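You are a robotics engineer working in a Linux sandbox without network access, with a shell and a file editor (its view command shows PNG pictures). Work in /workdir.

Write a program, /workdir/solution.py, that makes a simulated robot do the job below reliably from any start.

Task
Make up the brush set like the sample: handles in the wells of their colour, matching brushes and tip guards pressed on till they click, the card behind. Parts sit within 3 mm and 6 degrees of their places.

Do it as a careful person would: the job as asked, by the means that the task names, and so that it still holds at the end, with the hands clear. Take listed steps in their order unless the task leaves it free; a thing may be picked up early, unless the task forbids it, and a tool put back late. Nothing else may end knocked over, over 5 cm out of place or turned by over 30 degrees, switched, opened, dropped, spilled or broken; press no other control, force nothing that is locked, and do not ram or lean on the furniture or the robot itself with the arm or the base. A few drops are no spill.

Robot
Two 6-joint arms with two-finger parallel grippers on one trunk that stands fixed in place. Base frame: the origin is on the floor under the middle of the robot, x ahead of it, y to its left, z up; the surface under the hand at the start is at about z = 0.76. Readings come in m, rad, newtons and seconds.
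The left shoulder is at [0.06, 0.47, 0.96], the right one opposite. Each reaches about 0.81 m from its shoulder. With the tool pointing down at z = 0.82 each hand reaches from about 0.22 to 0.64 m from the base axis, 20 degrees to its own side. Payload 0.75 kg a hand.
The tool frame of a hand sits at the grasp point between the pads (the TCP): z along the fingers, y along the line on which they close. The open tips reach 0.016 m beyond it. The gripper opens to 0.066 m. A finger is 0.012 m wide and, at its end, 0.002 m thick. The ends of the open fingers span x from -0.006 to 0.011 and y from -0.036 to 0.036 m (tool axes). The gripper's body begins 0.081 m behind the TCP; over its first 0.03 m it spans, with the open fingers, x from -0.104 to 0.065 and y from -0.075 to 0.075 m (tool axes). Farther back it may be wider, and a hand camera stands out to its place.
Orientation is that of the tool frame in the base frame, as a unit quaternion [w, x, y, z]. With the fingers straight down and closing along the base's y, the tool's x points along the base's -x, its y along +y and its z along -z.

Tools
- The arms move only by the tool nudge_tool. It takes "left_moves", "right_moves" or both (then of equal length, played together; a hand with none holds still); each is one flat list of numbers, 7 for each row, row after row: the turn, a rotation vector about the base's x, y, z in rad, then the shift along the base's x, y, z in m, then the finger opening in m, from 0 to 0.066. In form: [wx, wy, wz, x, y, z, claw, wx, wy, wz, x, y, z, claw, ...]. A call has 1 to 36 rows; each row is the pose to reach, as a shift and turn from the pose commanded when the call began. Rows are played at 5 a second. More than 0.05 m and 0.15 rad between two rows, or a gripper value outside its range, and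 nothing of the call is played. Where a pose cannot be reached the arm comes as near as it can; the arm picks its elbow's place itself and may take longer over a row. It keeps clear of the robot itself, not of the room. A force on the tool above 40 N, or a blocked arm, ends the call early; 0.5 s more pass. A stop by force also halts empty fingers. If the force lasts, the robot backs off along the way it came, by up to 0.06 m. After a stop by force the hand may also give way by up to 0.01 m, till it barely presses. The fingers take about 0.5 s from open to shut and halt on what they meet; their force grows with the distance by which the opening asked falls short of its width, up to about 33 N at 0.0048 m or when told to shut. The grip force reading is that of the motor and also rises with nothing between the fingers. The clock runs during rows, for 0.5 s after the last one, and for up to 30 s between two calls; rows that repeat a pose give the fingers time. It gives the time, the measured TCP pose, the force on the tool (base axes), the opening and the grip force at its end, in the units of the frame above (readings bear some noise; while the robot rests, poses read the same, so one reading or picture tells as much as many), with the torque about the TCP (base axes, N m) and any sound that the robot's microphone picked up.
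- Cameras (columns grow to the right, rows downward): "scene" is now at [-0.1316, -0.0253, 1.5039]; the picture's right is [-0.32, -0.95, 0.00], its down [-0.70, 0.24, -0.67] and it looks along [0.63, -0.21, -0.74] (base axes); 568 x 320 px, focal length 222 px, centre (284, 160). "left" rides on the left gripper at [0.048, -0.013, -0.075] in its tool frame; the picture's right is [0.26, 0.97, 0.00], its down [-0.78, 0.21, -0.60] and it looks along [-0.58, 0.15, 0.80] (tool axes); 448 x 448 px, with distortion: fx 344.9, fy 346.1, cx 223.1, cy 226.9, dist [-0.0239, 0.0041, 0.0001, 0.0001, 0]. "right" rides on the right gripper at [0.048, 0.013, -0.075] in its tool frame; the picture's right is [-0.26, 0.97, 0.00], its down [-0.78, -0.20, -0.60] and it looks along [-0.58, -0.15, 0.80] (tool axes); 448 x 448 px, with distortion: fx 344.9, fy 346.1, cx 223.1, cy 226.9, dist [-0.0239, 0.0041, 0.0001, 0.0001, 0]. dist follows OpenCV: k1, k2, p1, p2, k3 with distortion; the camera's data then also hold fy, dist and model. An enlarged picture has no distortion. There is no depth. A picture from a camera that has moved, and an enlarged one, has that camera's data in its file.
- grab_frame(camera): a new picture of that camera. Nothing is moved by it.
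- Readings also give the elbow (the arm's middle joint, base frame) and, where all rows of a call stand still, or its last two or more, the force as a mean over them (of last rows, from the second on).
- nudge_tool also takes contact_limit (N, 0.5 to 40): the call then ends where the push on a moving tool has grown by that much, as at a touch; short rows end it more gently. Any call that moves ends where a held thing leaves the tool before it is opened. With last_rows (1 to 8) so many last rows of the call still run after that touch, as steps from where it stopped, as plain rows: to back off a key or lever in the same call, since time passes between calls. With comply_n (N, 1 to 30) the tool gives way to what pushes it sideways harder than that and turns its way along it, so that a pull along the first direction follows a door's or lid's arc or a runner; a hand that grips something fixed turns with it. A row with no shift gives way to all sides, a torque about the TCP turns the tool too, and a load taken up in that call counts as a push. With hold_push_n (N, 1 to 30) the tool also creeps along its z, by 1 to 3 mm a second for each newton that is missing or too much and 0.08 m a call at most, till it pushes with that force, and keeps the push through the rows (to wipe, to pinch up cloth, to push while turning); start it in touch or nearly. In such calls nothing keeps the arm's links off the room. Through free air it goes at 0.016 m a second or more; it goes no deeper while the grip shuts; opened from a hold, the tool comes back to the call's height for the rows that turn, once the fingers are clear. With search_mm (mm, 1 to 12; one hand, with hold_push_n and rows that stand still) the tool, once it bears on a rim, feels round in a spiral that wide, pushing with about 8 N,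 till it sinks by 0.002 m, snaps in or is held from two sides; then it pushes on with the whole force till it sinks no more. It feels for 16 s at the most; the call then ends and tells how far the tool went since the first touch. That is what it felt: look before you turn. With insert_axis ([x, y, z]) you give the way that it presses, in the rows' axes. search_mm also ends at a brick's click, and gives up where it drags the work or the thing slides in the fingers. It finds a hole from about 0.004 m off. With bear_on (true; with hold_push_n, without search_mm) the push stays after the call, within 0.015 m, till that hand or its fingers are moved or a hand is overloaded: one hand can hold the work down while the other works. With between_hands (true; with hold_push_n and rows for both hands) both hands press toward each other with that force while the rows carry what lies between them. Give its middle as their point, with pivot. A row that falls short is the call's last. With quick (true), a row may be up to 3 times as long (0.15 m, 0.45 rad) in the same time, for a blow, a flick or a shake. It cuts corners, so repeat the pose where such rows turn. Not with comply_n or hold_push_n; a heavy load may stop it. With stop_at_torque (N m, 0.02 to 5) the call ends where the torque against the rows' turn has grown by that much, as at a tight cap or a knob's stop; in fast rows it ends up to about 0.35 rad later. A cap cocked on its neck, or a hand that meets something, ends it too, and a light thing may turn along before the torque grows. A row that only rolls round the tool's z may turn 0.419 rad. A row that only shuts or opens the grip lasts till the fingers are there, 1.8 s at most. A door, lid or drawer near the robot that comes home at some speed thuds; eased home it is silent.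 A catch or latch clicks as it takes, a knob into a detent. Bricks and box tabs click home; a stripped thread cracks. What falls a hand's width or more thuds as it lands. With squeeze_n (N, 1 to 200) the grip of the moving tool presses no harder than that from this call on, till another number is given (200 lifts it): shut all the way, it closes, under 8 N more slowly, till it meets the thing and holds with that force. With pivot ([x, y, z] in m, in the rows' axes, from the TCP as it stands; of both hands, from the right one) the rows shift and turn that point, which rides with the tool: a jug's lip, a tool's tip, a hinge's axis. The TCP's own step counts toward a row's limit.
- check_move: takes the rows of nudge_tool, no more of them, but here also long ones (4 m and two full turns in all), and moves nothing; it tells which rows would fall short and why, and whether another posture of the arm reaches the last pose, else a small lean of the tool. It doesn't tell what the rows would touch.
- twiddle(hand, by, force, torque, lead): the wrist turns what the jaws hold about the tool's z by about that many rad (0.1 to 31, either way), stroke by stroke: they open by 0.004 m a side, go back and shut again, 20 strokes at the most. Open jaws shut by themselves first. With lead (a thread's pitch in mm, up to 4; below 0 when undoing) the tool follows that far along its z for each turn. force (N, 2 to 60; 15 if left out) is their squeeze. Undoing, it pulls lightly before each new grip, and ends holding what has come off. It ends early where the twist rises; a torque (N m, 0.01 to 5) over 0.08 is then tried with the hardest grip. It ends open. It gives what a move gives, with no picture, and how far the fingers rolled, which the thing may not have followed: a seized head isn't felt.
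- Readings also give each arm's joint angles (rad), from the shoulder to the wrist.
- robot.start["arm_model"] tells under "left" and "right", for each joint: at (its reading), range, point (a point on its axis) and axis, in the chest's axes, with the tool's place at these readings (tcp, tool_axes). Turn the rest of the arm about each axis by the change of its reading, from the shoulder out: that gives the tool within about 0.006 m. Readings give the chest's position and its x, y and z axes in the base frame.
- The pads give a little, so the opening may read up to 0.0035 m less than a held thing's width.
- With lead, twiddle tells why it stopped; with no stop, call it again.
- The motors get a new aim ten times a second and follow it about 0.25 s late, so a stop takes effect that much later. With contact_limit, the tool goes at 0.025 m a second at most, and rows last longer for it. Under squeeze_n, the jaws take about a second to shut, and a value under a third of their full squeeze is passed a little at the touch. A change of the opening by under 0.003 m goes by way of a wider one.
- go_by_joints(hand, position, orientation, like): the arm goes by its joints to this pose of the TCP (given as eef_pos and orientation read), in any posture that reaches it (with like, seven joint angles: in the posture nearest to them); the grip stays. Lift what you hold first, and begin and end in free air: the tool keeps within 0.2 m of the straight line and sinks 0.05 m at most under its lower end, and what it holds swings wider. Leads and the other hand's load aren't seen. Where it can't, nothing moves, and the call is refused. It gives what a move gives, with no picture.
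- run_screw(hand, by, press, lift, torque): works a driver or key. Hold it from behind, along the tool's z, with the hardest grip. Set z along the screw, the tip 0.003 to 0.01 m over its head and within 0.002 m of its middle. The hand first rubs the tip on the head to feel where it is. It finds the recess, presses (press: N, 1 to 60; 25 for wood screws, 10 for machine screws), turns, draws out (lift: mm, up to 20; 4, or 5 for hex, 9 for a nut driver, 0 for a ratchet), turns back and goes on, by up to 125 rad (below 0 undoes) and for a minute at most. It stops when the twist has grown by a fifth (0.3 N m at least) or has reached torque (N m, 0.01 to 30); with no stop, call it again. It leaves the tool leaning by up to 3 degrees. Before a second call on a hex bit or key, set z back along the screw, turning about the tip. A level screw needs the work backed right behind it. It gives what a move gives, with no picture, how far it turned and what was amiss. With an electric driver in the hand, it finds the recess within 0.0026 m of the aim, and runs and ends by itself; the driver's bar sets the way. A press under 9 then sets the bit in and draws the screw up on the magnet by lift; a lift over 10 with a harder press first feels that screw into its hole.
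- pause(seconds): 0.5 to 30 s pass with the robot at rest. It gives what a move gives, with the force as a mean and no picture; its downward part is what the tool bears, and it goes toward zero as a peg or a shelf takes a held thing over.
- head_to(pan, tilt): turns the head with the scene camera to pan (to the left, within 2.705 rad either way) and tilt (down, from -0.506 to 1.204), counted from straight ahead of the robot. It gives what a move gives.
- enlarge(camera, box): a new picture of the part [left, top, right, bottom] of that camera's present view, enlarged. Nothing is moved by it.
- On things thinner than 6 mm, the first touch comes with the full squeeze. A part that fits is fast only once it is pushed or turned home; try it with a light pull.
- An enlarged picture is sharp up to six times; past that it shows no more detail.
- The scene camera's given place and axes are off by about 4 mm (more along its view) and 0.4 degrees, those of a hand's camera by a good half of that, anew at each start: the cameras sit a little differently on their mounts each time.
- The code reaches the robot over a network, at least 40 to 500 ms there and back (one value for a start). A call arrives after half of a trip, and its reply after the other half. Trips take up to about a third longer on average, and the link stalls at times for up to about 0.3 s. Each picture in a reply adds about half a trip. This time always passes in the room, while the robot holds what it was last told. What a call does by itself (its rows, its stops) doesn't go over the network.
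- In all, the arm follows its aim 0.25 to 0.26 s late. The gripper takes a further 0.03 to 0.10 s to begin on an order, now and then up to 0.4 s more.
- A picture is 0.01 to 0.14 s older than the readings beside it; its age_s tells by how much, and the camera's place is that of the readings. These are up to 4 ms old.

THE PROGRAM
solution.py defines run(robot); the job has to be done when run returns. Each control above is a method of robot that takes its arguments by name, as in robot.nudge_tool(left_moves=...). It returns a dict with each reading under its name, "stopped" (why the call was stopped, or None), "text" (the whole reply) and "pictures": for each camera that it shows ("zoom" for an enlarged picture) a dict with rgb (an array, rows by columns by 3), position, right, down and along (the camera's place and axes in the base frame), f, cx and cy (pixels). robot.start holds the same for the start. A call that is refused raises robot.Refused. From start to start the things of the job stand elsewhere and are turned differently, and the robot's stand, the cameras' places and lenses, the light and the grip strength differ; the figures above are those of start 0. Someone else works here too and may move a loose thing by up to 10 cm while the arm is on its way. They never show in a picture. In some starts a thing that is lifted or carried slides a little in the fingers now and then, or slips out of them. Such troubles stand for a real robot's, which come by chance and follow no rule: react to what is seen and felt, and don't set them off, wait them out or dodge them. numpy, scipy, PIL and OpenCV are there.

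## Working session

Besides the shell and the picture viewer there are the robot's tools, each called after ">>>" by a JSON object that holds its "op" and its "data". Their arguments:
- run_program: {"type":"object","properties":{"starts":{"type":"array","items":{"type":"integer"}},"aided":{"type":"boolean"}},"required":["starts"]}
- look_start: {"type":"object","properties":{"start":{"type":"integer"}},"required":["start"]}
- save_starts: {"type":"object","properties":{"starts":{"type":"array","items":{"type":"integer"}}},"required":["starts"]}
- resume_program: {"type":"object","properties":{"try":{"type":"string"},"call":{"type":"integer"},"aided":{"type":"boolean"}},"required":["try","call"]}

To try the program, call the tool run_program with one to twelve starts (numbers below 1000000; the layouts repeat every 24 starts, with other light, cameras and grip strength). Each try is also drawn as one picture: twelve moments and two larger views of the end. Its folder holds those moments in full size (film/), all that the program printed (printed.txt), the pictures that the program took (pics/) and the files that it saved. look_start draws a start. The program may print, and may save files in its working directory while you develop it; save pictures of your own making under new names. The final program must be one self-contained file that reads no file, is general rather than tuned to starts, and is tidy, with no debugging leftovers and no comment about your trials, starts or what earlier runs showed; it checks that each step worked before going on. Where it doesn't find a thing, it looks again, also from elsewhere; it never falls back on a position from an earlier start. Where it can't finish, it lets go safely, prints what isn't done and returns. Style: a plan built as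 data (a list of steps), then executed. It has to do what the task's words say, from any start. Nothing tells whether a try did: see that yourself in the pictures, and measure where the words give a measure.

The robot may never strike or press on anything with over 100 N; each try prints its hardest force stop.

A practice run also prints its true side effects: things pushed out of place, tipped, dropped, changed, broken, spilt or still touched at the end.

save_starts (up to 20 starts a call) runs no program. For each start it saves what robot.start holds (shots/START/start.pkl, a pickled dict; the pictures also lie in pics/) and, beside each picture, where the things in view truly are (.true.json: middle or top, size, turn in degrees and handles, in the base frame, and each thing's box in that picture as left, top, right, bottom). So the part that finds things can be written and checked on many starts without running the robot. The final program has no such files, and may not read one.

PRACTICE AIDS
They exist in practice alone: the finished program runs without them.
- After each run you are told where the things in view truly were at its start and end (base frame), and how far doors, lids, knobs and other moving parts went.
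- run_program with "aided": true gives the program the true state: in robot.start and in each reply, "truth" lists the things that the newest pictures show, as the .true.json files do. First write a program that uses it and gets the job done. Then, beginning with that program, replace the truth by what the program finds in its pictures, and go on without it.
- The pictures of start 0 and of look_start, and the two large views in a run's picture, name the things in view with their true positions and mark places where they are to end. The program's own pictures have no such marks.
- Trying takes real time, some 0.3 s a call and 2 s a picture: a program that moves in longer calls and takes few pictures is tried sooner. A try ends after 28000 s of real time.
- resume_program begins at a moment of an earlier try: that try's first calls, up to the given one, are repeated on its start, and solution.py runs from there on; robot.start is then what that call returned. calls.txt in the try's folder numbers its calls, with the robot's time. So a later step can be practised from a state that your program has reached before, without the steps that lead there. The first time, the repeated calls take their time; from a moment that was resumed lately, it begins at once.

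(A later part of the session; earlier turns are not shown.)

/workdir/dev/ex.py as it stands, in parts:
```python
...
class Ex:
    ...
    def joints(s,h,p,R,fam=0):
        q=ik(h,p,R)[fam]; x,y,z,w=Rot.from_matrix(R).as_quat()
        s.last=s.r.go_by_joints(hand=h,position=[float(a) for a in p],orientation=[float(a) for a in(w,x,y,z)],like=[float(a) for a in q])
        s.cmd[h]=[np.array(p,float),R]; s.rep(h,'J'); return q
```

```bash
mkdir -p /workdir/src && cd /workdir/src && cat > a_geometry.py <<'E'
import numpy as np
import cv2
from scipy.optimize import least_squares
from scipy.spatial.transform import Rotation

MM = 0.001
DEG = np.pi / 180
UP = np.array([0.0, 0.0, 1.0])


class Setback(Exception):
    """A step did not work out and may be tried again."""


# ---------------------------------------------------------------- geometry

def norm(v):
    return float(np.linalg.norm(v))


def unit(v):
    return np.asarray(v, float) / max(norm(v), 1e-12)


def wrap(angle):
    return (angle + np.pi) % (2 * np.pi) - np.pi


def turn(vector):
    return cv2.Rodrigues(np.asarray(vector, float))[0]


def turn_of(matrix):
    return Rotation.from_matrix(matrix).as_rotvec()


def turn_between(a, b):
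    """The shortest rotation vector that takes direction a to direction b."""
    axis = np.cross(a, b)
    return unit(axis) * np.arctan2(norm(axis), np.dot(a, b))


def about(axis, angle):
    """Rotation matrices about a coordinate axis, for an angle or an array of them."""
    angle = np.asarray(angle, float)
    i, j = (axis + 1) % 3, (axis + 2) % 3
    out = np.zeros(angle.shape + (3, 3))
    out[..., axis, axis] = 1
    out[..., i, i] = out[..., j, j] = np.cos(angle)
    out[..., j, i] = np.sin(angle)
    out[..., i, j] = -np.sin(angle)
    return out


def frame(rotation=np.eye(3), place=(0, 0, 0)):
    out = np.eye(4)
    out[:3, :3], out[:3, 3] = rotation, place
    return out


def level(x, y, z, yaw=0.0):
    return frame(about(2, yaw), (x, y, z))


def yaw_of(pose):
    return float(np.arctan2(pose[1, 0], pose[0, 0]))


def inverse(pose):
    return frame(pose[:3, :3].T, -pose[:3, :3].T @ pose[:3, 3])


def carry(pose, points):
    return np.asarray(points, float) @ pose[:3, :3].T + pose[:3, 3]


def shifted(pose, by):
    return frame(pose[:3, :3], pose[:3, 3] + by)


def twisted(pose, twist):
    """The pose shifted by twist[:3] and turned about its own origin by twist[3:]."""
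    return frame(turn(twist[3:]) @ pose[:3, :3], pose[:3, 3] + twist[:3])


def twist_to(pose, goal):
    return np.r_[goal[:3, 3] - pose[:3, 3], turn_of(goal[:3, :3] @ pose[:3, :3].T)]


def tool_axes(heading, tilt, flipped=False):
    """Fingers down, then swung by tilt to point toward heading; they close level."""
    return (about(2, heading) @ about(1, -tilt) @ np.diag([-1.0, 1.0, -1.0])
            @ about(2, np.pi * flipped))


E
cat > b_arm.py <<'E'
# ---------------------------------------------------------------- the arms

JOINTS = [0, 1, 3, 4, 5, 6]          # of the seven readings, the third is no joint
UPPER_ARM, ELBOW_BEND, FOREARM, HAND = 0.3059, 0.1974, 0.3, 0.1997
DEAD_BAND = np.array([5, 12, 6, 5, 7, 5]) * 1e-3     # rad that friction holds each joint
FULL_OPEN = 0.066


class Arm:
    """Kinematics and driver of one arm. Poses are true ones: readings plus joint offsets."""

    def __init__(self, link, side):
        model = link.robot.start["arm_model"][side]
        self.link, self.side = link, side
        self.sign = 1 if side == "right" else -1
        self.shoulder = np.add(model["point"][1], link.reply["chest position"])
        self.limits = np.array(model["range"])[JOINTS]
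        self.offsets = np.zeros(6)
        self.mount_error = np.zeros(6)
        self.given_mount = inverse(self.read_pose) @ given_pose(link.robot.start["pictures"][side])
        self.commanded = self.read_pose
        self.opening = min(self.width, FULL_OPEN)
        self.trim = np.zeros(6)
        self.held = None
        self.synced = False

    def reading(self, name):
        return self.link.reply[f"{self.side}_{name}"]

    @property
    def read_joints(self):
        return np.array(self.reading("joint angles"))[JOINTS]

    @property
    def read_pose(self):
        rotation = Rotation.from_quat(np.roll(self.reading("orientation"), -1))
        return frame(rotation.as_matrix(), self.reading("eef_pos"))

    @property
    def width(self):
        return self.reading("grip_width")

    @property
    def joints(self):
        return self.read_joints + self.offsets

    @property
    def pose(self):
        return self.correction(self.read_joints, self.offsets) @ self.read_pose

    @property
    def mount(self):
        return self.given_mount @ twisted(np.eye(4), self.mount_error)

    def correction(self, read_joints, offsets):
        return self.forward(read_joints + offsets) @ inverse(self.forward(read_joints))

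    def chain(self, q):
        """Elbow, wrist and tool pose for joint angles, or for an array of them."""
        q = np.asarray(q, float)
        swing = about(2, self.sign * q[..., 0])
        elbow = self.shoulder + (swing @ about(1, q[..., 1] + ELBOW_BEND))[..., 2] * UPPER_ARM
        fore = swing @ about(1, q[..., 1] + q[..., 2])
        wrist = elbow + fore[..., 2] * FOREARM
        tool = np.zeros(q.shape[:-1] + (4, 4))
        tool[..., :3, :3] = (fore @ about(2, self.sign * q[..., 3]) @ about(1, q[..., 4])
                             @ about(2, self.sign * q[..., 5]))
        tool[..., :3, 3] = wrist + tool[..., :3, 2] * HAND
        tool[..., 3, 3] = 1
        return elbow, wrist, tool

    def forward(self, q):
        return self.chain(q)[2]

    def postures(self, pose):
        """The joint angles, within their limits, that give a tool pose."""
        reach = pose[:3, 3] - pose[:3, 2] * HAND - self.shoulder
        span = norm(reach)
        if not 0.05 < span < UPPER_ARM + FOREARM - 2 * MM:
            return []
        swing = np.arctan2(reach[1], reach[0])
        at_shoulder = np.arccos((UPPER_ARM ** 2 + span ** 2 - FOREARM ** 2) / (2 * UPPER_ARM * span))
        at_elbow = np.arccos((UPPER_ARM ** 2 + FOREARM ** 2 - span ** 2) / (2 * UPPER_ARM * FOREARM))
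        upper = np.arccos(reach[2] / span) - at_shoulder
        fore = upper + np.pi - at_elbow
        m = (about(2, swing) @ about(1, fore)).T @ pose[:3, :3]
        out = []
        for s in (1, -1):
            q = np.array([self.sign * swing, upper - ELBOW_BEND, fore - upper + ELBOW_BEND,
                          self.sign * np.arctan2(s * m[1, 2], s * m[0, 2]),
                          s * np.arccos(np.clip(m[2, 2], -1, 1)),
                          self.sign * np.arctan2(s * m[2, 1], -s * m[2, 0])])
            read = q - self.offsets
            if np.all((read > self.limits[:, 0] + 0.06) & (read < self.limits[:, 1] - 0.06)):
                out.append(q)
        return out

    def posture_near(self, pose, near):
        found = self.postures(pose)
        return min(found, key=lambda q: norm(q - near)) if found else None

    def line(self, q, goal, step=0.01):
        """Postures along the straight way from posture q to a tool pose, or None."""
        start = self.forward(q)
        twist = twist_to(start, goal)
        count = int(max(norm(twist[:3]) / step, norm(twist[3:]) / 0.08)) + 1
        out = []
        for i in range(1, count + 1):
            following = self.posture_near(twisted(start, twist * i / count), q)
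            if following is None or np.abs(following - q).max() > 0.4:
                return None
            out.append(following)
            q = following
        return out

    def jacobian(self, q):
        poses = self.forward(q + np.vstack([np.zeros(6), np.eye(6) * 1e-5]))
        return np.array([twist_to(poses[0], pose) for pose in poses[1:]]).T / 1e-5

    def aim_for(self, q):
        """The pose to command so that the arm, sagging, comes to rest in posture q."""
        elbow, wrist, _ = self.chain(q)
        sag = np.zeros(6)
        sag[1] = 0.043 * norm((wrist - self.shoulder)[:2])
        sag[2] = 0.022 * norm((wrist - elbow)[:2])
        return self.forward(q - self.offsets - sag + self.trim)

    def send(self, aims, openings=None, **options):
        """Plays commanded poses as rows. Returns why the call was stopped, if it was."""
        openings = [self.opening] * len(aims) if openings is None else openings
        for first in range(0, len(aims), 36):
            rows = []
            for aim, opening in zip(aims[first:first + 36], openings[first:first + 36]):
                twist = twist_to(self.commanded, aim)
                rows += [*twist[3:], *twist[:3], np.clip(opening, 0, FULL_OPEN)]
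            reply = self.link.call("nudge_tool", **{f"{self.side}_moves": [float(x) for x in rows]},
                                   **options)
            self.commanded, self.opening = aim, opening
            why = reply["stopped"] or ("out of reach" if "out of reach" in reply["text"] else None)
            if why:
                self.commanded, self.synced = self.aim_for(self.joints), False
                return why
        return None

    def jump(self, q):
        """Goes to a posture by the joints; this also makes the commanded pose known."""
        aim = self.aim_for(q)
        self.link.call("go_by_joints", hand=self.side, position=aim[:3, 3].tolist(),
                       orientation=np.roll(Rotation.from_matrix(aim[:3, :3]).as_quat(), 1).tolist(),
                       like=np.insert(q - self.offsets, 2, 0.0).tolist())
        self.commanded, self.synced = aim, True


class Link:
    """The robot, with its newest readings."""

    def __init__(self, robot):
        self.robot, self.reply = robot, robot.start

    def call(self, name, **arguments):
        reply = getattr(self.robot, name)(**arguments)
        if "left_eef_pos" in reply:
            self.reply = reply
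        return reply


E
cat > c_vision.py <<'E'
# ---------------------------------------------------------------- pictures

COLOURS = ("red", "yellow", "green", "blue")


def given_pose(data):
    left, _, right = np.linalg.svd(np.array([data["right"], data["down"], data["along"]], float).T)
    return frame(left @ right, data["position"])


def is_colour(rgb, colour):
    r, g, b = np.moveaxis(np.asarray(rgb, np.float32), -1, 0)
    if colour == "red":
        return (r - g > 0.4 * r + 4) & (r - b > 0.42 * r + 4) & (g - b < 0.27 * (r - b))
    if colour == "yellow":
        return (g - b > 0.46 * g + 5) & (g > 0.57 * r) & (g < 1.05 * r)
    if colour == "green":
        return (g - r > 0.2 * g + 4) & (g - b > 0.2 * g + 4)
    if colour == "blue":
        return (b - r > 0.28 * b + 4) & (b - g > 0.17 * b + 3)
    return (b - r > 0.2 * b + 4) & (g - r > 0.15 * g)          # the card's dark blue band


class Picture:
    def __init__(self, data, pose):
        self.rgb = np.ascontiguousarray(data["rgb"], np.uint8)
        self.values = self.rgb.astype(np.float32)
        self.size = np.array(self.rgb.shape[1::-1])
        self.given, self.pose = given_pose(data), pose
        self.focal = np.array([data["f"], data.get("fy", data["f"])], float)
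        self.centre = np.array([data["cx"], data["cy"]], float)
        self.dist = np.array(data.get("dist", np.zeros(2)), float)
        self.masks = {}

    def project(self, points):
        local = carry(inverse(self.pose), points)
        flat = local[..., :2] / np.maximum(local[..., 2:], 0.01)
        r2 = np.minimum((flat ** 2).sum(-1, keepdims=True), 1.5)
        return flat * (1 + self.dist[0] * r2 + self.dist[1] * r2 ** 2) * self.focal + self.centre

    def rays(self, pixels):
        flat = bent = (np.asarray(pixels, float) - self.centre) / self.focal
        for _ in range(3):
            r2 = (flat ** 2).sum(-1, keepdims=True)
            flat = bent / (1 + self.dist[0] * r2 + self.dist[1] * r2 ** 2)
        return np.concatenate([flat, np.ones_like(r2)], -1) @ self.pose[:3, :3].T

    def at_height(self, pixels, z):
        rays, eye = self.rays(pixels), self.pose[:3, 3]
        return eye + rays * (z - eye[2]) / np.minimum(rays[..., 2:], -1e-3)

    def shows(self, pixels, border=2):
        return np.all((pixels >= border) & (pixels <= self.size - 1 - border), -1)

    def sample(self, pixels):
        pixels = pixels.astype(np.float32)
        return cv2.remap(self.values, pixels[..., 0], pixels[..., 1], cv2.INTER_LINEAR,
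                         borderMode=cv2.BORDER_REPLICATE)

    def mask(self, colour):
        if colour not in self.masks:
            self.masks[colour] = is_colour(cv2.GaussianBlur(self.values, (0, 0), 0.6), colour)
        return self.masks[colour]

    def edges(self, pixels, normals, colour, reach):
        """How far along each outward normal the colour ends, and where it was found to."""
        steps = np.arange(-reach - 3, reach + 3.01, 0.5)
        profile = self.sample(pixels[:, None] + normals[:, None] * steps[:, None])
        inside = is_colour(profile, colour)
        slope = np.zeros(inside.shape)
        slope[:, 1:-1] = np.linalg.norm(profile[:, 2:] - profile[:, :-2], axis=-1)
        score = np.zeros(inside.shape)
        score[:, 6:-6] = slope[:, 6:-6] * (inside[:, 2:-10] & ~inside[:, 10:-2])
        best = (score / (1 + (steps / reach) ** 2)).argmax(1)
        rows = np.arange(len(best))[:, None]
        around = np.clip(best[:, None] + np.arange(-3, 4), 0, len(steps) - 1)
        peak = score[rows[:, 0], best]
        weights = np.maximum(slope[rows, around] - 0.4 * peak[:, None], 0) + 1e-9
        return (weights * steps[around]).sum(1) / weights.sum(1), peak > 8


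def circle(radius, centre, count=48):
    angles = np.arange(count) * 2 * np.pi / count
    return np.c_[np.cos(angles), np.sin(angles), 0 * angles] * radius + centre


def fit_edges(pic, pose, spread, borders, reaches=(6, 3, 2), hidden=None):
    """Fits a pose to colour edges.

    spread is the covariance of the pose's twist; borders(pic, pose) lists (colour, points,
    next points), each pair a short piece of edge with the colour on its right in the picture.
    Returns the pose, the picture's information about it and the share of the edges that fit.
    """
    prior, start = np.linalg.inv(spread), pose
    information, share = np.zeros((6, 6)), 0.0
    for reach in reaches:
        points, normals, targets, count = [], [], [], 0
        for colour, here, there in borders(pic, pose):
            pixels = pic.project(carry(pose, here))
            along = pic.project(carry(pose, there)) - pixels
            normal = along[:, ::-1] * [1, -1] / (np.linalg.norm(along, axis=1, keepdims=True) + 1e-9)
            pixels, here = pixels + along / 2, (here + there) / 2
            seen = pic.shows(pixels, 4)
            if hidden is not None:
                seen &= ~hidden(carry(pose, here))
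            if seen.any():
                offset, found = pic.edges(pixels[seen], normal[seen], colour, reach)
                points.append(here[seen][found])
                normals.append(normal[seen][found])
                targets.append((pixels[seen] + normal[seen] * offset[:, None])[found])
                count += int(seen.sum())
        if sum(map(len, points)) < 10:
            return start, np.zeros((6, 6)), 0.0
        points, normals, targets = np.vstack(points), np.vstack(normals), np.vstack(targets)
        noise = max(0.35, reach / 5)
        for _ in range(4):
            world = carry(pose, points)
            pixels = pic.project(world)
            miss = ((targets - pixels) * normals).sum(1)
            push = np.stack([((pic.project(world + d) - pixels) * normals).sum(1) / 1e-5
                             for d in np.eye(3) * 1e-5], 1)
            rows = np.c_[push, np.cross(world - pose[:3, 3], push)]
            weights = 1 / (1 + (miss / (1.5 * noise)) ** 2) ** 2 / (4 * noise ** 2)
            information = rows.T @ (rows * weights[:, None])
            pull = rows.T @ (weights * miss) + prior @ twist_to(pose, start)
            pose = twisted(pose, np.linalg.solve(information + prior, pull))
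        share = float((np.abs(miss) < 0.9).sum() / count)
    return pose, information, share


def spread_of(shift, turns):
    return np.diag(np.r_[np.ones(3) * shift, np.ones(3) * turns] ** 2)


E
cat > d_stand.py <<'E'
# ---------------------------------------------------------------- the stand

TABLE, BOARD = 0.76, 0.769
STAND_TOP = TABLE + 0.036
WELLS = {colour: np.array([(i - 1.5) * 0.048, 0.0, 0.0]) for i, colour in enumerate(COLOURS)}
RING_OUTER, RING_INNER = 0.0175, 0.0107


def ring_borders(colours, inner=True):
    def borders(pic, pose):
        out = []
        for colour in colours:
            outer = circle(RING_OUTER * 1.002, WELLS[colour])[::-1]
            out.append((colour, outer, np.roll(outer, -1, 0)))
            if inner:
                hole = circle(RING_INNER * 1.002, WELLS[colour])
                out.append((colour, hole, np.roll(hole, -1, 0)))
        return out
    return borders


def ring_centres(pic, colour):
    """Middles of the closed rings of a colour, taken to lie at the height of the stand."""
    contours, tree = cv2.findContours(pic.mask(colour).astype(np.uint8), cv2.RETR_CCOMP,
                                      cv2.CHAIN_APPROX_NONE)
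    out = []
    for i, contour in enumerate(contours):
        if tree[0, i, 3] >= 0 and len(contour) >= 8:
            rim = pic.at_height(contour[:, 0], STAND_TOP)
            radii = np.linalg.norm(rim - rim.mean(0), axis=1)
            if 0.008 < radii.mean() < 0.015 and radii.std() < 0.25 * radii.mean():
                out.append(rim.mean(0))
    return out


def find_empty_stand(pic):
    """Pose of the stand from its open rings, with the picture's information, or None."""
    rings = [(colour, centre) for colour in COLOURS for centre in ring_centres(pic, colour)]
    best = []
    for i, (first, a) in enumerate(rings):
        for second, b in rings[i + 1:]:
            gap = WELLS[second][0] - WELLS[first][0]
            if gap > 0 and 0.8 < norm(b - a) / gap < 1.25:
                row = [(colour, c) for colour, c in rings
                       if norm(a + (b - a) * (WELLS[colour][0] - WELLS[first][0]) / gap - c) < 0.008]
                best = max(best, row, key=len)
    if len(best) < 2:
        return None
    local, seen = np.array([WELLS[colour] for colour, _ in best]), np.array([c for _, c in best])
    along = seen[-1] - seen[0]
    pose = level(0, 0, 0, np.arctan2(along[1], along[0]))
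    pose[:3, 3] = (seen - carry(pose, local)).mean(0)
    pixels, loose = pic.project(seen), np.repeat([0.03, 4 * DEG], 3)
    pose = twisted(pose, least_squares(
        lambda x: np.r_[(pic.project(carry(twisted(pose, x), local)) - pixels).ravel(), x / loose],
        np.zeros(6), x_scale=loose).x)
    pose, information, share = fit_edges(pic, pose, np.diag(loose ** 2), ring_borders(COLOURS),
                                         (5, 3, 2, 2))
    return (pose, information) if share > 0.4 else None


def calibrate(arms, sightings):
    """Joint offsets, camera mount errors and the stand's pose from sightings of the stand.

    A sighting is (camera, joint readings, the camera's given pose, the stand's pose in the
    camera's frame, the whitening matrix of that pose's twist).
    Returns the scene camera's error, the stand's pose and the worst misfit.
    """
    hand_spread = np.r_[np.array([2, 1, 1, 3, 3, 4]) * DEG, [2.5 * MM] * 3, [0.25 * DEG] * 3]
    spread = np.r_[hand_spread, hand_spread, 4 * MM, 4 * MM, 8 * MM, [0.4 * DEG] * 3]
    first = sightings[0][2] @ sightings[0][3]

    def stand_of(x):
        return level(first[0, 3] + x[30], first[1, 3] + x[31], STAND_TOP, yaw_of(first) + x[32])

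    def misfits(x):
        out = []
        for camera, joints, given, seen, whiten in sightings:
            own = {"left": x[:12], "right": x[12:24], "scene": x[24:30]}[camera]
            eye = given @ twisted(np.eye(4), own[-6:])
            if camera != "scene":
                eye = arms[camera].correction(joints, own[:6]) @ eye
            out.append(whiten @ twist_to(seen, inverse(eye) @ stand_of(x)))
        return np.array(out)

    x = least_squares(lambda x: np.r_[misfits(x).ravel(), x[:30] / spread], np.zeros(33),
                      x_scale=0.01, method="lm").x
    for side, own in (("left", x[:12]), ("right", x[12:24])):
        arms[side].offsets, arms[side].mount_error = own[:6], own[6:]
    return x[24:30], stand_of(x), float(np.linalg.norm(misfits(x), axis=1).max())


def sighting(camera, joints, pic, pose, information):
    to_camera = np.kron(np.eye(2), pic.pose[:3, :3].T)
    spread = np.linalg.inv(information + np.eye(6)) + spread_of(0.4 * MM, 0.15 * DEG)
    whiten = np.linalg.cholesky(np.linalg.inv(to_camera @ spread @ to_camera.T)).T
    return camera, joints, pic.given, inverse(pic.pose) @ pose, whiten


E
cd ../dev; cat > core.py <<'E'
import glob,pickle,json,sys,time
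for _f in sorted(glob.glob('/workdir/src/[a-y]_*.py')): exec(compile(open(_f).read(),_f,'exec'))
np.set_printoptions(linewidth=200,suppress=True,precision=4)
class Fake:
    def __init__(s,n): s.start=pickle.load(open(f'/workdir/shots/{n}/start.pkl','rb'))
def truth(s):
    T={}
    for c in('scene','left','right'):
        for t in json.load(open(f'/workdir/shots/{s}/pics/000_{c}.true.json'))['things']: T[t['name']]=t
    return T
E
cat > t8.py <<'E'
from core import *
for s in(0,1,4):
    link=Link(Fake(s)); arms={h:Arm(link,h) for h in('left','right')}
    S=[]
    for l in pickle.load(open(f'/workdir/runs/006_start{s}/log.pkl','rb')):
        pic=Picture(l['pic'],given_pose(l['pic'])); t=time.time(); f=find_empty_stand(pic)
        if f is None: print('none'); S.append(None); continue
        S.append(sighting(l['cam'],np.array(l['read'][l['cam']+'_joint angles'])[JOINTS],pic,*f))
    T=truth(s)['empty brush stand']; Tt=level(*T['centre'][:2],.796,T['yaw']*DEG)@level(0,-.011,0)
    for idx in(range(len(S)),[0,4,7,10,11,12,13],[4,5,7,10,12,13],[4,7,10,12,13],[6,4,7,12,13]):
        t=time.time(); sc,st,w=calibrate(arms,[S[i] for i in idx if S[i]])
        print(s,'%.1fs'%(time.time()-t),'misfit %.1f'%w,(twist_to(Tt,st)/[MM,MM,MM,DEG,DEG,DEG]).round(1)[[0,1,5]],*[(np.r_[a.offsets/DEG,a.mount_error[:3]/MM]).round(1) for a in arms.values()])
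    print(arms['left'].given_mount[:3].round(4).tolist())
E
python3 t8.py
```

```text
none
0 0.6s misfit 1.3 [4.5 5.5 1.5] [ 0.8  0.2 -0.4 -3.3 -0.1  0.4 -0.6  1.1  2.7] [ 2.2  0.3 -0.3 -3.  -2.6 -3.1  0.3 -0.2  3.5]
0 0.3s misfit 1.2 [4.6 5.3 1.5] [ 0.8  0.3 -0.6 -3.3 -0.   0.4 -0.6  1.   2.8] [ 2.1  0.3 -0.3 -3.  -2.6 -3.2  0.3 -0.1  3.3]
0 0.3s misfit 1.1 [4.1 5.4 1.5] [ 0.8  0.3 -0.6 -3.3  0.   0.4 -0.7  1.   2.6] [ 2.2  0.3 -0.3 -3.  -2.6 -3.1  0.4  0.   3.2]
0 0.2s misfit 1.1 [4.1 5.6 1.5] [ 0.8  0.3 -0.6 -3.3  0.   0.4 -0.6  0.9  2.6] [ 2.2  0.2 -0.2 -3.  -2.6 -3.1  0.6  0.   3.3]
0 0.2s misfit 1.1 [3.1 5.1 1.3] [ 0.9  0.3 -0.5 -3.3  0.   0.3 -0.4  0.9  2.6] [ 2.3  0.3 -0.1 -3.  -2.7 -2.7  0.5  0.4  2.9]
[[0.2569, -0.7764, -0.5754, 0.0473], [0.9664, 0.2057, 0.154, -0.0119], [-0.0012, -0.5957, 0.8032, -0.0746]]
none
1 0.6s misfit 1.8 [ 3.2  1.2 -0.4] [ 0.2  0.2 -0.2 -1.2 -0.5  0.6  1.  -0.8 -2.9] [-0.9 -0.3  0.6  2.4 -1.3 -3.2  0.5  0.7 -0. ]
1 0.2s misfit 1.3 [ 3.2  0.9 -0.4] [ 0.2  0.2 -0.2 -1.2 -0.5  0.6  1.  -0.8 -2.8] [-0.9 -0.3  0.5  2.4 -1.3 -3.3  0.2  0.8 -0.1]
1 0.2s misfit 1.5 [ 3.8  0.8 -0.4] [ 0.2  0.2 -0.1 -1.2 -0.6  0.5  1.  -0.8 -2.7] [-1.  -0.2  0.5  2.4 -1.3 -3.3  0.3  1.   0. ]
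1 0.1s misfit 1.2 [ 4.   0.8 -0.4] [ 0.2  0.2 -0.1 -1.2 -0.6  0.6  0.9 -0.8 -2.7] [-1.  -0.2  0.3  2.4 -1.2 -3.4  0.1  0.5 -0.2]
1 0.1s misfit 1.1 [ 4.1  0.6 -0.3] [ 0.2  0.2 -0.2 -1.2 -0.6  0.7  0.7 -0.7 -2.6] [-1.  -0.3  0.5  2.5 -1.3 -3.5 -0.   0.2  0.4]
[[0.2561, -0.7768, -0.5753, 0.048], [0.9666, 0.2059, 0.1523, -0.0119], [0.0002, -0.5951, 0.8036, -0.0745]]
none
4 0.4s misfit 1.9 [-4.7 -4.5 -1.4] [ 1.1  0.1  0.2 -2.8 -0.3  2.  -0.6  0.7 -0.3] [-1.3  0.1 -0.1  1.1  2.9 -5.5  3.1 -0.5  3.6]
4 0.2s misfit 1.4 [-4.4 -4.8 -1.3] [ 1.1  0.2  0.2 -2.8 -0.4  2.  -0.5  0.9 -0.2] [-1.4  0.1 -0.1  1.1  2.9 -5.6  2.6 -0.3  3.6]
4 0.2s misfit 1.4 [-4.  -5.1 -1.3] [ 1.1  0.1  0.3 -2.8 -0.5  1.9 -0.1  1.   0.1] [-1.4  0.  -0.1  1.1  2.8 -5.7  2.6 -0.5  3.8]
4 0.1s misfit 1.4 [-4.3 -5.6 -1.3] [ 1.1  0.1  0.3 -2.8 -0.5  2.  -0.3  1.1  0.1] [-1.4  0.1 -0.1  1.1  2.9 -5.7  2.2 -0.1  3.3]
4 0.1s misfit 1.4 [-4.  -5.2 -1.3] [ 1.1  0.1  0.3 -2.8 -0.5  1.9 -0.1  1.   0.1] [-1.4  0.2 -0.2  1.1  3.  -5.7  2.4 -0.2  3.1]
[[0.2572, -0.7751, -0.5771, 0.0481], [0.9664, 0.2062, 0.1538, -0.0119], [-0.0002, -0.5972, 0.8021, -0.0744]]
```

```bash
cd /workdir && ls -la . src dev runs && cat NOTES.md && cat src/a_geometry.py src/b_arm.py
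```

```text
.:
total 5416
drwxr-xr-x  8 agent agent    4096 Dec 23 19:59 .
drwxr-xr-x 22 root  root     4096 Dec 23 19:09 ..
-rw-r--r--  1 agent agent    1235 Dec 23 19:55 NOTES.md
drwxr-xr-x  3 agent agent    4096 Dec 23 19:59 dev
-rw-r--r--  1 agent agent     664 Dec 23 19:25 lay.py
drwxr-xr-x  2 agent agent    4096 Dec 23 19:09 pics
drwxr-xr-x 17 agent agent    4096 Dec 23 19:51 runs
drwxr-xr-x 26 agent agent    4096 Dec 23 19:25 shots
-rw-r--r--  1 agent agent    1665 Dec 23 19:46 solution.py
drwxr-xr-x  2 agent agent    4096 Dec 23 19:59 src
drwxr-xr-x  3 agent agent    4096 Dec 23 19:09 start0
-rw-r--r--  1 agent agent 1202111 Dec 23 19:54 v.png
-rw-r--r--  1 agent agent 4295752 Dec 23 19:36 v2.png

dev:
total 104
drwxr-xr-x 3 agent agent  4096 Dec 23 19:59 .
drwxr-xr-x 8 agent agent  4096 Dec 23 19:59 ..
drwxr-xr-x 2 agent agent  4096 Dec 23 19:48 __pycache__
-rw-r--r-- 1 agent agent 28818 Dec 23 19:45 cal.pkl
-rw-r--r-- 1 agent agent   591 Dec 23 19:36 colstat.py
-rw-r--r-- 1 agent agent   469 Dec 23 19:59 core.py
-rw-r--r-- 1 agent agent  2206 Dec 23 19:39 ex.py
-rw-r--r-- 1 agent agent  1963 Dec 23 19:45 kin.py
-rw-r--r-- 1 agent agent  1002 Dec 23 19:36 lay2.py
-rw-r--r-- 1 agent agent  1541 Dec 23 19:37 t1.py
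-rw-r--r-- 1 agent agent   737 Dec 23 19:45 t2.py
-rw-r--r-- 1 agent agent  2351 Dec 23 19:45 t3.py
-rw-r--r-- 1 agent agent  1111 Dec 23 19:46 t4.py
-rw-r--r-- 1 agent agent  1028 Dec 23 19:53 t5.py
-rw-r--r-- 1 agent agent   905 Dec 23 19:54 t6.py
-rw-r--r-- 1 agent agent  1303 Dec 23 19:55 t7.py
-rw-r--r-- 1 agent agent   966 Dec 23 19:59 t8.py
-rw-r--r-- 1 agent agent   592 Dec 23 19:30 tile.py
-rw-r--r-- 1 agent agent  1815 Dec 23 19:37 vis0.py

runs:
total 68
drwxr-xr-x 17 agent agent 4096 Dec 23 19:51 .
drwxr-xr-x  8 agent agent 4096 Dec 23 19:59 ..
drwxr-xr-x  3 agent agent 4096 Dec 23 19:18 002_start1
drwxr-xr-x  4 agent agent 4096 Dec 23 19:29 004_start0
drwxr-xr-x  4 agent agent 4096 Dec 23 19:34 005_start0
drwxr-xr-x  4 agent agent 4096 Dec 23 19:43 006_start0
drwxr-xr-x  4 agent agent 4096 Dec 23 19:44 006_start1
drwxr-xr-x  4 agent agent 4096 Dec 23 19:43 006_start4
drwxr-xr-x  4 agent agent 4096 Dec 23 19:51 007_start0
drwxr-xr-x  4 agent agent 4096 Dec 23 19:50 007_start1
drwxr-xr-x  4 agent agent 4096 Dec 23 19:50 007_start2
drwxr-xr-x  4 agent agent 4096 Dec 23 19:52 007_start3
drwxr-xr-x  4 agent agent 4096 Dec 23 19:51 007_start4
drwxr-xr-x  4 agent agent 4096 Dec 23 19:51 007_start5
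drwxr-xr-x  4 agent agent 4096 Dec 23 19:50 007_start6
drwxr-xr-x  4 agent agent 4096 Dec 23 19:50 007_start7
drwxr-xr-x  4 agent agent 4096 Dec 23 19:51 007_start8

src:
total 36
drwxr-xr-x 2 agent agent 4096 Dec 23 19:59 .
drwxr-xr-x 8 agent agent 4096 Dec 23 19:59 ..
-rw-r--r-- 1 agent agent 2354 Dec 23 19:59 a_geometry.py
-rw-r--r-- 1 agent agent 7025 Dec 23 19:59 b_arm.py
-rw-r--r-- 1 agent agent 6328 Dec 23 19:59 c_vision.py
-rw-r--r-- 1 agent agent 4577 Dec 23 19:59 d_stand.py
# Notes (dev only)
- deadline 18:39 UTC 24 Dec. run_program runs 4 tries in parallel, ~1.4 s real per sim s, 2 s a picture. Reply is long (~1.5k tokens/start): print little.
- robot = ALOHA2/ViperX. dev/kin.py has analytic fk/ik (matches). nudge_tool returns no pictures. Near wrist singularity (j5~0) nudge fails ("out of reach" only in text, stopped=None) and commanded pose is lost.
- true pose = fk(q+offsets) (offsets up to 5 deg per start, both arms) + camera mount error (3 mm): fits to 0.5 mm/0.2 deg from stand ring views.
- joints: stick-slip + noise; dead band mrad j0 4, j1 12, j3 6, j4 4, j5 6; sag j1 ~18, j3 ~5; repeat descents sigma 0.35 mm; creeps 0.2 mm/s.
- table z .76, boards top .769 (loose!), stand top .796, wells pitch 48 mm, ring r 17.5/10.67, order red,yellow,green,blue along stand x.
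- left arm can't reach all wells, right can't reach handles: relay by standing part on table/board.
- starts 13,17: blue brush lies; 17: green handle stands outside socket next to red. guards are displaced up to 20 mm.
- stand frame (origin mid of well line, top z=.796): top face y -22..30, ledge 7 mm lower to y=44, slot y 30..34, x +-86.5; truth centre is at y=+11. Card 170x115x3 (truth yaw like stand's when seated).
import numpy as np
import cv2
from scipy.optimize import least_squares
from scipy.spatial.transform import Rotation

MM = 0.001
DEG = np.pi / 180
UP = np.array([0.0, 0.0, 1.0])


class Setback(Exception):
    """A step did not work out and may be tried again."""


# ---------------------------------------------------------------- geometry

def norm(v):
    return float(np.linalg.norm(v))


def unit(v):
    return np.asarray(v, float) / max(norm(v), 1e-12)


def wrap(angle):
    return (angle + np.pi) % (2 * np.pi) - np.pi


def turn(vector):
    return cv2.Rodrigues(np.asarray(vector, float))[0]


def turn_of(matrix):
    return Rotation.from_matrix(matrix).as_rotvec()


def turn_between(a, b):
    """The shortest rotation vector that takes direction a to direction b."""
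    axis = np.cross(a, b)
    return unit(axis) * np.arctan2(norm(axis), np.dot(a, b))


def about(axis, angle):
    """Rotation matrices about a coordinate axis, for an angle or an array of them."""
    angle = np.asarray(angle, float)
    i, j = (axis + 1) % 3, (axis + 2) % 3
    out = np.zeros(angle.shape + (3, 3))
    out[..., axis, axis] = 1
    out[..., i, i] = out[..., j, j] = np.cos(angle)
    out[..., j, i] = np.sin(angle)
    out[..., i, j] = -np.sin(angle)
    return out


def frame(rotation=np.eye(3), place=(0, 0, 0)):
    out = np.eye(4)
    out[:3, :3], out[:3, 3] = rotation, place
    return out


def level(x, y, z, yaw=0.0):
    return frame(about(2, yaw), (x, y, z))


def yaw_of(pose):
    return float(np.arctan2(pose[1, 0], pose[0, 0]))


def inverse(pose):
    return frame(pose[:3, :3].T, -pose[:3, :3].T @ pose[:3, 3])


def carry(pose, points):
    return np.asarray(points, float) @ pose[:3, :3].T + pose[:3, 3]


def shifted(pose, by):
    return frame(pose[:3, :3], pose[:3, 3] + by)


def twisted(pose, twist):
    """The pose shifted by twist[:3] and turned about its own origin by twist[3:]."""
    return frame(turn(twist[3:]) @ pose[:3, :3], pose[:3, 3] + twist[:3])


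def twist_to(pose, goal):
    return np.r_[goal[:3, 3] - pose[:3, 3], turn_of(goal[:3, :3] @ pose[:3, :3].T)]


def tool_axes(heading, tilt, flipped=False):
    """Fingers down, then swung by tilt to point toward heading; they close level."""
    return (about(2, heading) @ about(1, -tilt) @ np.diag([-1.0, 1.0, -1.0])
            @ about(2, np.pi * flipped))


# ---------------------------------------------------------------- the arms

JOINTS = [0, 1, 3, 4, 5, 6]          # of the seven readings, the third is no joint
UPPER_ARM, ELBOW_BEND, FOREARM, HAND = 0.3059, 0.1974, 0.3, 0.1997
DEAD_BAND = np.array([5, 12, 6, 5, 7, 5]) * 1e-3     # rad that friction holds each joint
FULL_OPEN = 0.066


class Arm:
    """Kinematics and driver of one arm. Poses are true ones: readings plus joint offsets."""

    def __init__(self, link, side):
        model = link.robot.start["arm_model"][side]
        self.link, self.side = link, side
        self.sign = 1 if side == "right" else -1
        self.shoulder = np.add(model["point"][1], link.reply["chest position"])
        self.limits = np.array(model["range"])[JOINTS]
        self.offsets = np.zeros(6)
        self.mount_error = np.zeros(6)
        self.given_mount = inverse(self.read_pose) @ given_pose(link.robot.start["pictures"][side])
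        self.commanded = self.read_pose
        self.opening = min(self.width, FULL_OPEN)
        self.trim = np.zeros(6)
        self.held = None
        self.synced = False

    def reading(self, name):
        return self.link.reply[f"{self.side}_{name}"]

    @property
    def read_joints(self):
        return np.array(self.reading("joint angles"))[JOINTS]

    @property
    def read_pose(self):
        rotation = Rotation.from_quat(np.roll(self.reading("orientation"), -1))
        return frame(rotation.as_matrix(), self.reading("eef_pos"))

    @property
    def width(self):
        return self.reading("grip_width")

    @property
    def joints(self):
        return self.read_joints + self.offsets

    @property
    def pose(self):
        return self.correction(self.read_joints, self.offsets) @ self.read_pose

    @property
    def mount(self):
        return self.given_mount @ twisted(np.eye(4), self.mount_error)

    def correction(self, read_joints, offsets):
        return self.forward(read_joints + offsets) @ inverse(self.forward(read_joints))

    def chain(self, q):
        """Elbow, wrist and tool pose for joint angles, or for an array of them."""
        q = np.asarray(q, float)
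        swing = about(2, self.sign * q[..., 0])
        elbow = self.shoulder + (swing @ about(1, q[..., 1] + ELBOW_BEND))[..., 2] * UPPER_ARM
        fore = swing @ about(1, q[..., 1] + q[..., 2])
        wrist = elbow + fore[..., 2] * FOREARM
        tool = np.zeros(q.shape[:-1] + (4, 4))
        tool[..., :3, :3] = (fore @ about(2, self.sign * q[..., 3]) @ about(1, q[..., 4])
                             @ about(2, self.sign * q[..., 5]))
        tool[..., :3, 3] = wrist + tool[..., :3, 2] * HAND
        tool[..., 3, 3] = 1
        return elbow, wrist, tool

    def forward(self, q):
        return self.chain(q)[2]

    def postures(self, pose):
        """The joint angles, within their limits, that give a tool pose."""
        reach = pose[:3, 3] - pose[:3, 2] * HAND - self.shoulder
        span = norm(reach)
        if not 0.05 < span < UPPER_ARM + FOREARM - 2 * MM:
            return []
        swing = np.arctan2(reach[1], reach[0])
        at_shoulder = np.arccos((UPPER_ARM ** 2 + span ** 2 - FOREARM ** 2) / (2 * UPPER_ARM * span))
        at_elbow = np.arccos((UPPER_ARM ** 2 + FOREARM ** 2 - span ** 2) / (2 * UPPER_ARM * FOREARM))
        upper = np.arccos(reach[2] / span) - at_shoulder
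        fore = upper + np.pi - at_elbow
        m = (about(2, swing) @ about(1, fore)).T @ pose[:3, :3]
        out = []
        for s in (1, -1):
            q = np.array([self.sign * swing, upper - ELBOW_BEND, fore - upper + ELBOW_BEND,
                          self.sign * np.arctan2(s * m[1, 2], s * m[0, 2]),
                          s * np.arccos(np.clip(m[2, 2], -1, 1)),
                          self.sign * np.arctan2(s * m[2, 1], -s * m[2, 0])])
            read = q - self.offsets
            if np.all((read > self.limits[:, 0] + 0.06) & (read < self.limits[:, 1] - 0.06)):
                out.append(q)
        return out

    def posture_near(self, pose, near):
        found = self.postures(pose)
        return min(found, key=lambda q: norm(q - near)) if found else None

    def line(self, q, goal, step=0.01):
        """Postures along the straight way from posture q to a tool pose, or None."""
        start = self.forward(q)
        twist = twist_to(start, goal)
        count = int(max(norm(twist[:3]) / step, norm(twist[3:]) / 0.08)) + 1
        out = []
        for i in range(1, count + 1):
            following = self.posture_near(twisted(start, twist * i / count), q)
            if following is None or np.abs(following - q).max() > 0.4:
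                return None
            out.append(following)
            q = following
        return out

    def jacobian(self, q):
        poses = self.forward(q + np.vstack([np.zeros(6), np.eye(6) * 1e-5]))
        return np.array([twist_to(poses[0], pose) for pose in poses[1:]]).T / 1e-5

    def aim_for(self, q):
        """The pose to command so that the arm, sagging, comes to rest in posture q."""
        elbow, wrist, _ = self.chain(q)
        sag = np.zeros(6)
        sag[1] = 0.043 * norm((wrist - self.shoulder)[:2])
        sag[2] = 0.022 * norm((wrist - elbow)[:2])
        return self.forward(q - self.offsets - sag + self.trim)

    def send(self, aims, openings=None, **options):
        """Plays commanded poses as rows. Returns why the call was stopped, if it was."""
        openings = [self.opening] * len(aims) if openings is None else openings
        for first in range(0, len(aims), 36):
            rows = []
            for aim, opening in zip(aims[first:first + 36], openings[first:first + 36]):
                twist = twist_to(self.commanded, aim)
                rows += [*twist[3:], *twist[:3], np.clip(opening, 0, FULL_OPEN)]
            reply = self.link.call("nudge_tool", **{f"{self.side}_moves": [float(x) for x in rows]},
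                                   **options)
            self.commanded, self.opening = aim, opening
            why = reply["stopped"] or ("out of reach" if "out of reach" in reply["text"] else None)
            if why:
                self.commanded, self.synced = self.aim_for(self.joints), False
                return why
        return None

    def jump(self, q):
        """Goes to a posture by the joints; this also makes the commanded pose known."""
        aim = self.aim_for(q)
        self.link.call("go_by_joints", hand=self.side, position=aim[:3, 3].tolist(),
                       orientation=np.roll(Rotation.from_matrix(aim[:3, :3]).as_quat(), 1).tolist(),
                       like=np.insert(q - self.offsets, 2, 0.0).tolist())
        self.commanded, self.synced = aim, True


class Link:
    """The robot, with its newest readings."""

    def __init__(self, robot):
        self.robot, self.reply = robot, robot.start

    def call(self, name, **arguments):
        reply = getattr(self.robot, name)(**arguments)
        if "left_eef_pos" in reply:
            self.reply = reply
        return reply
```

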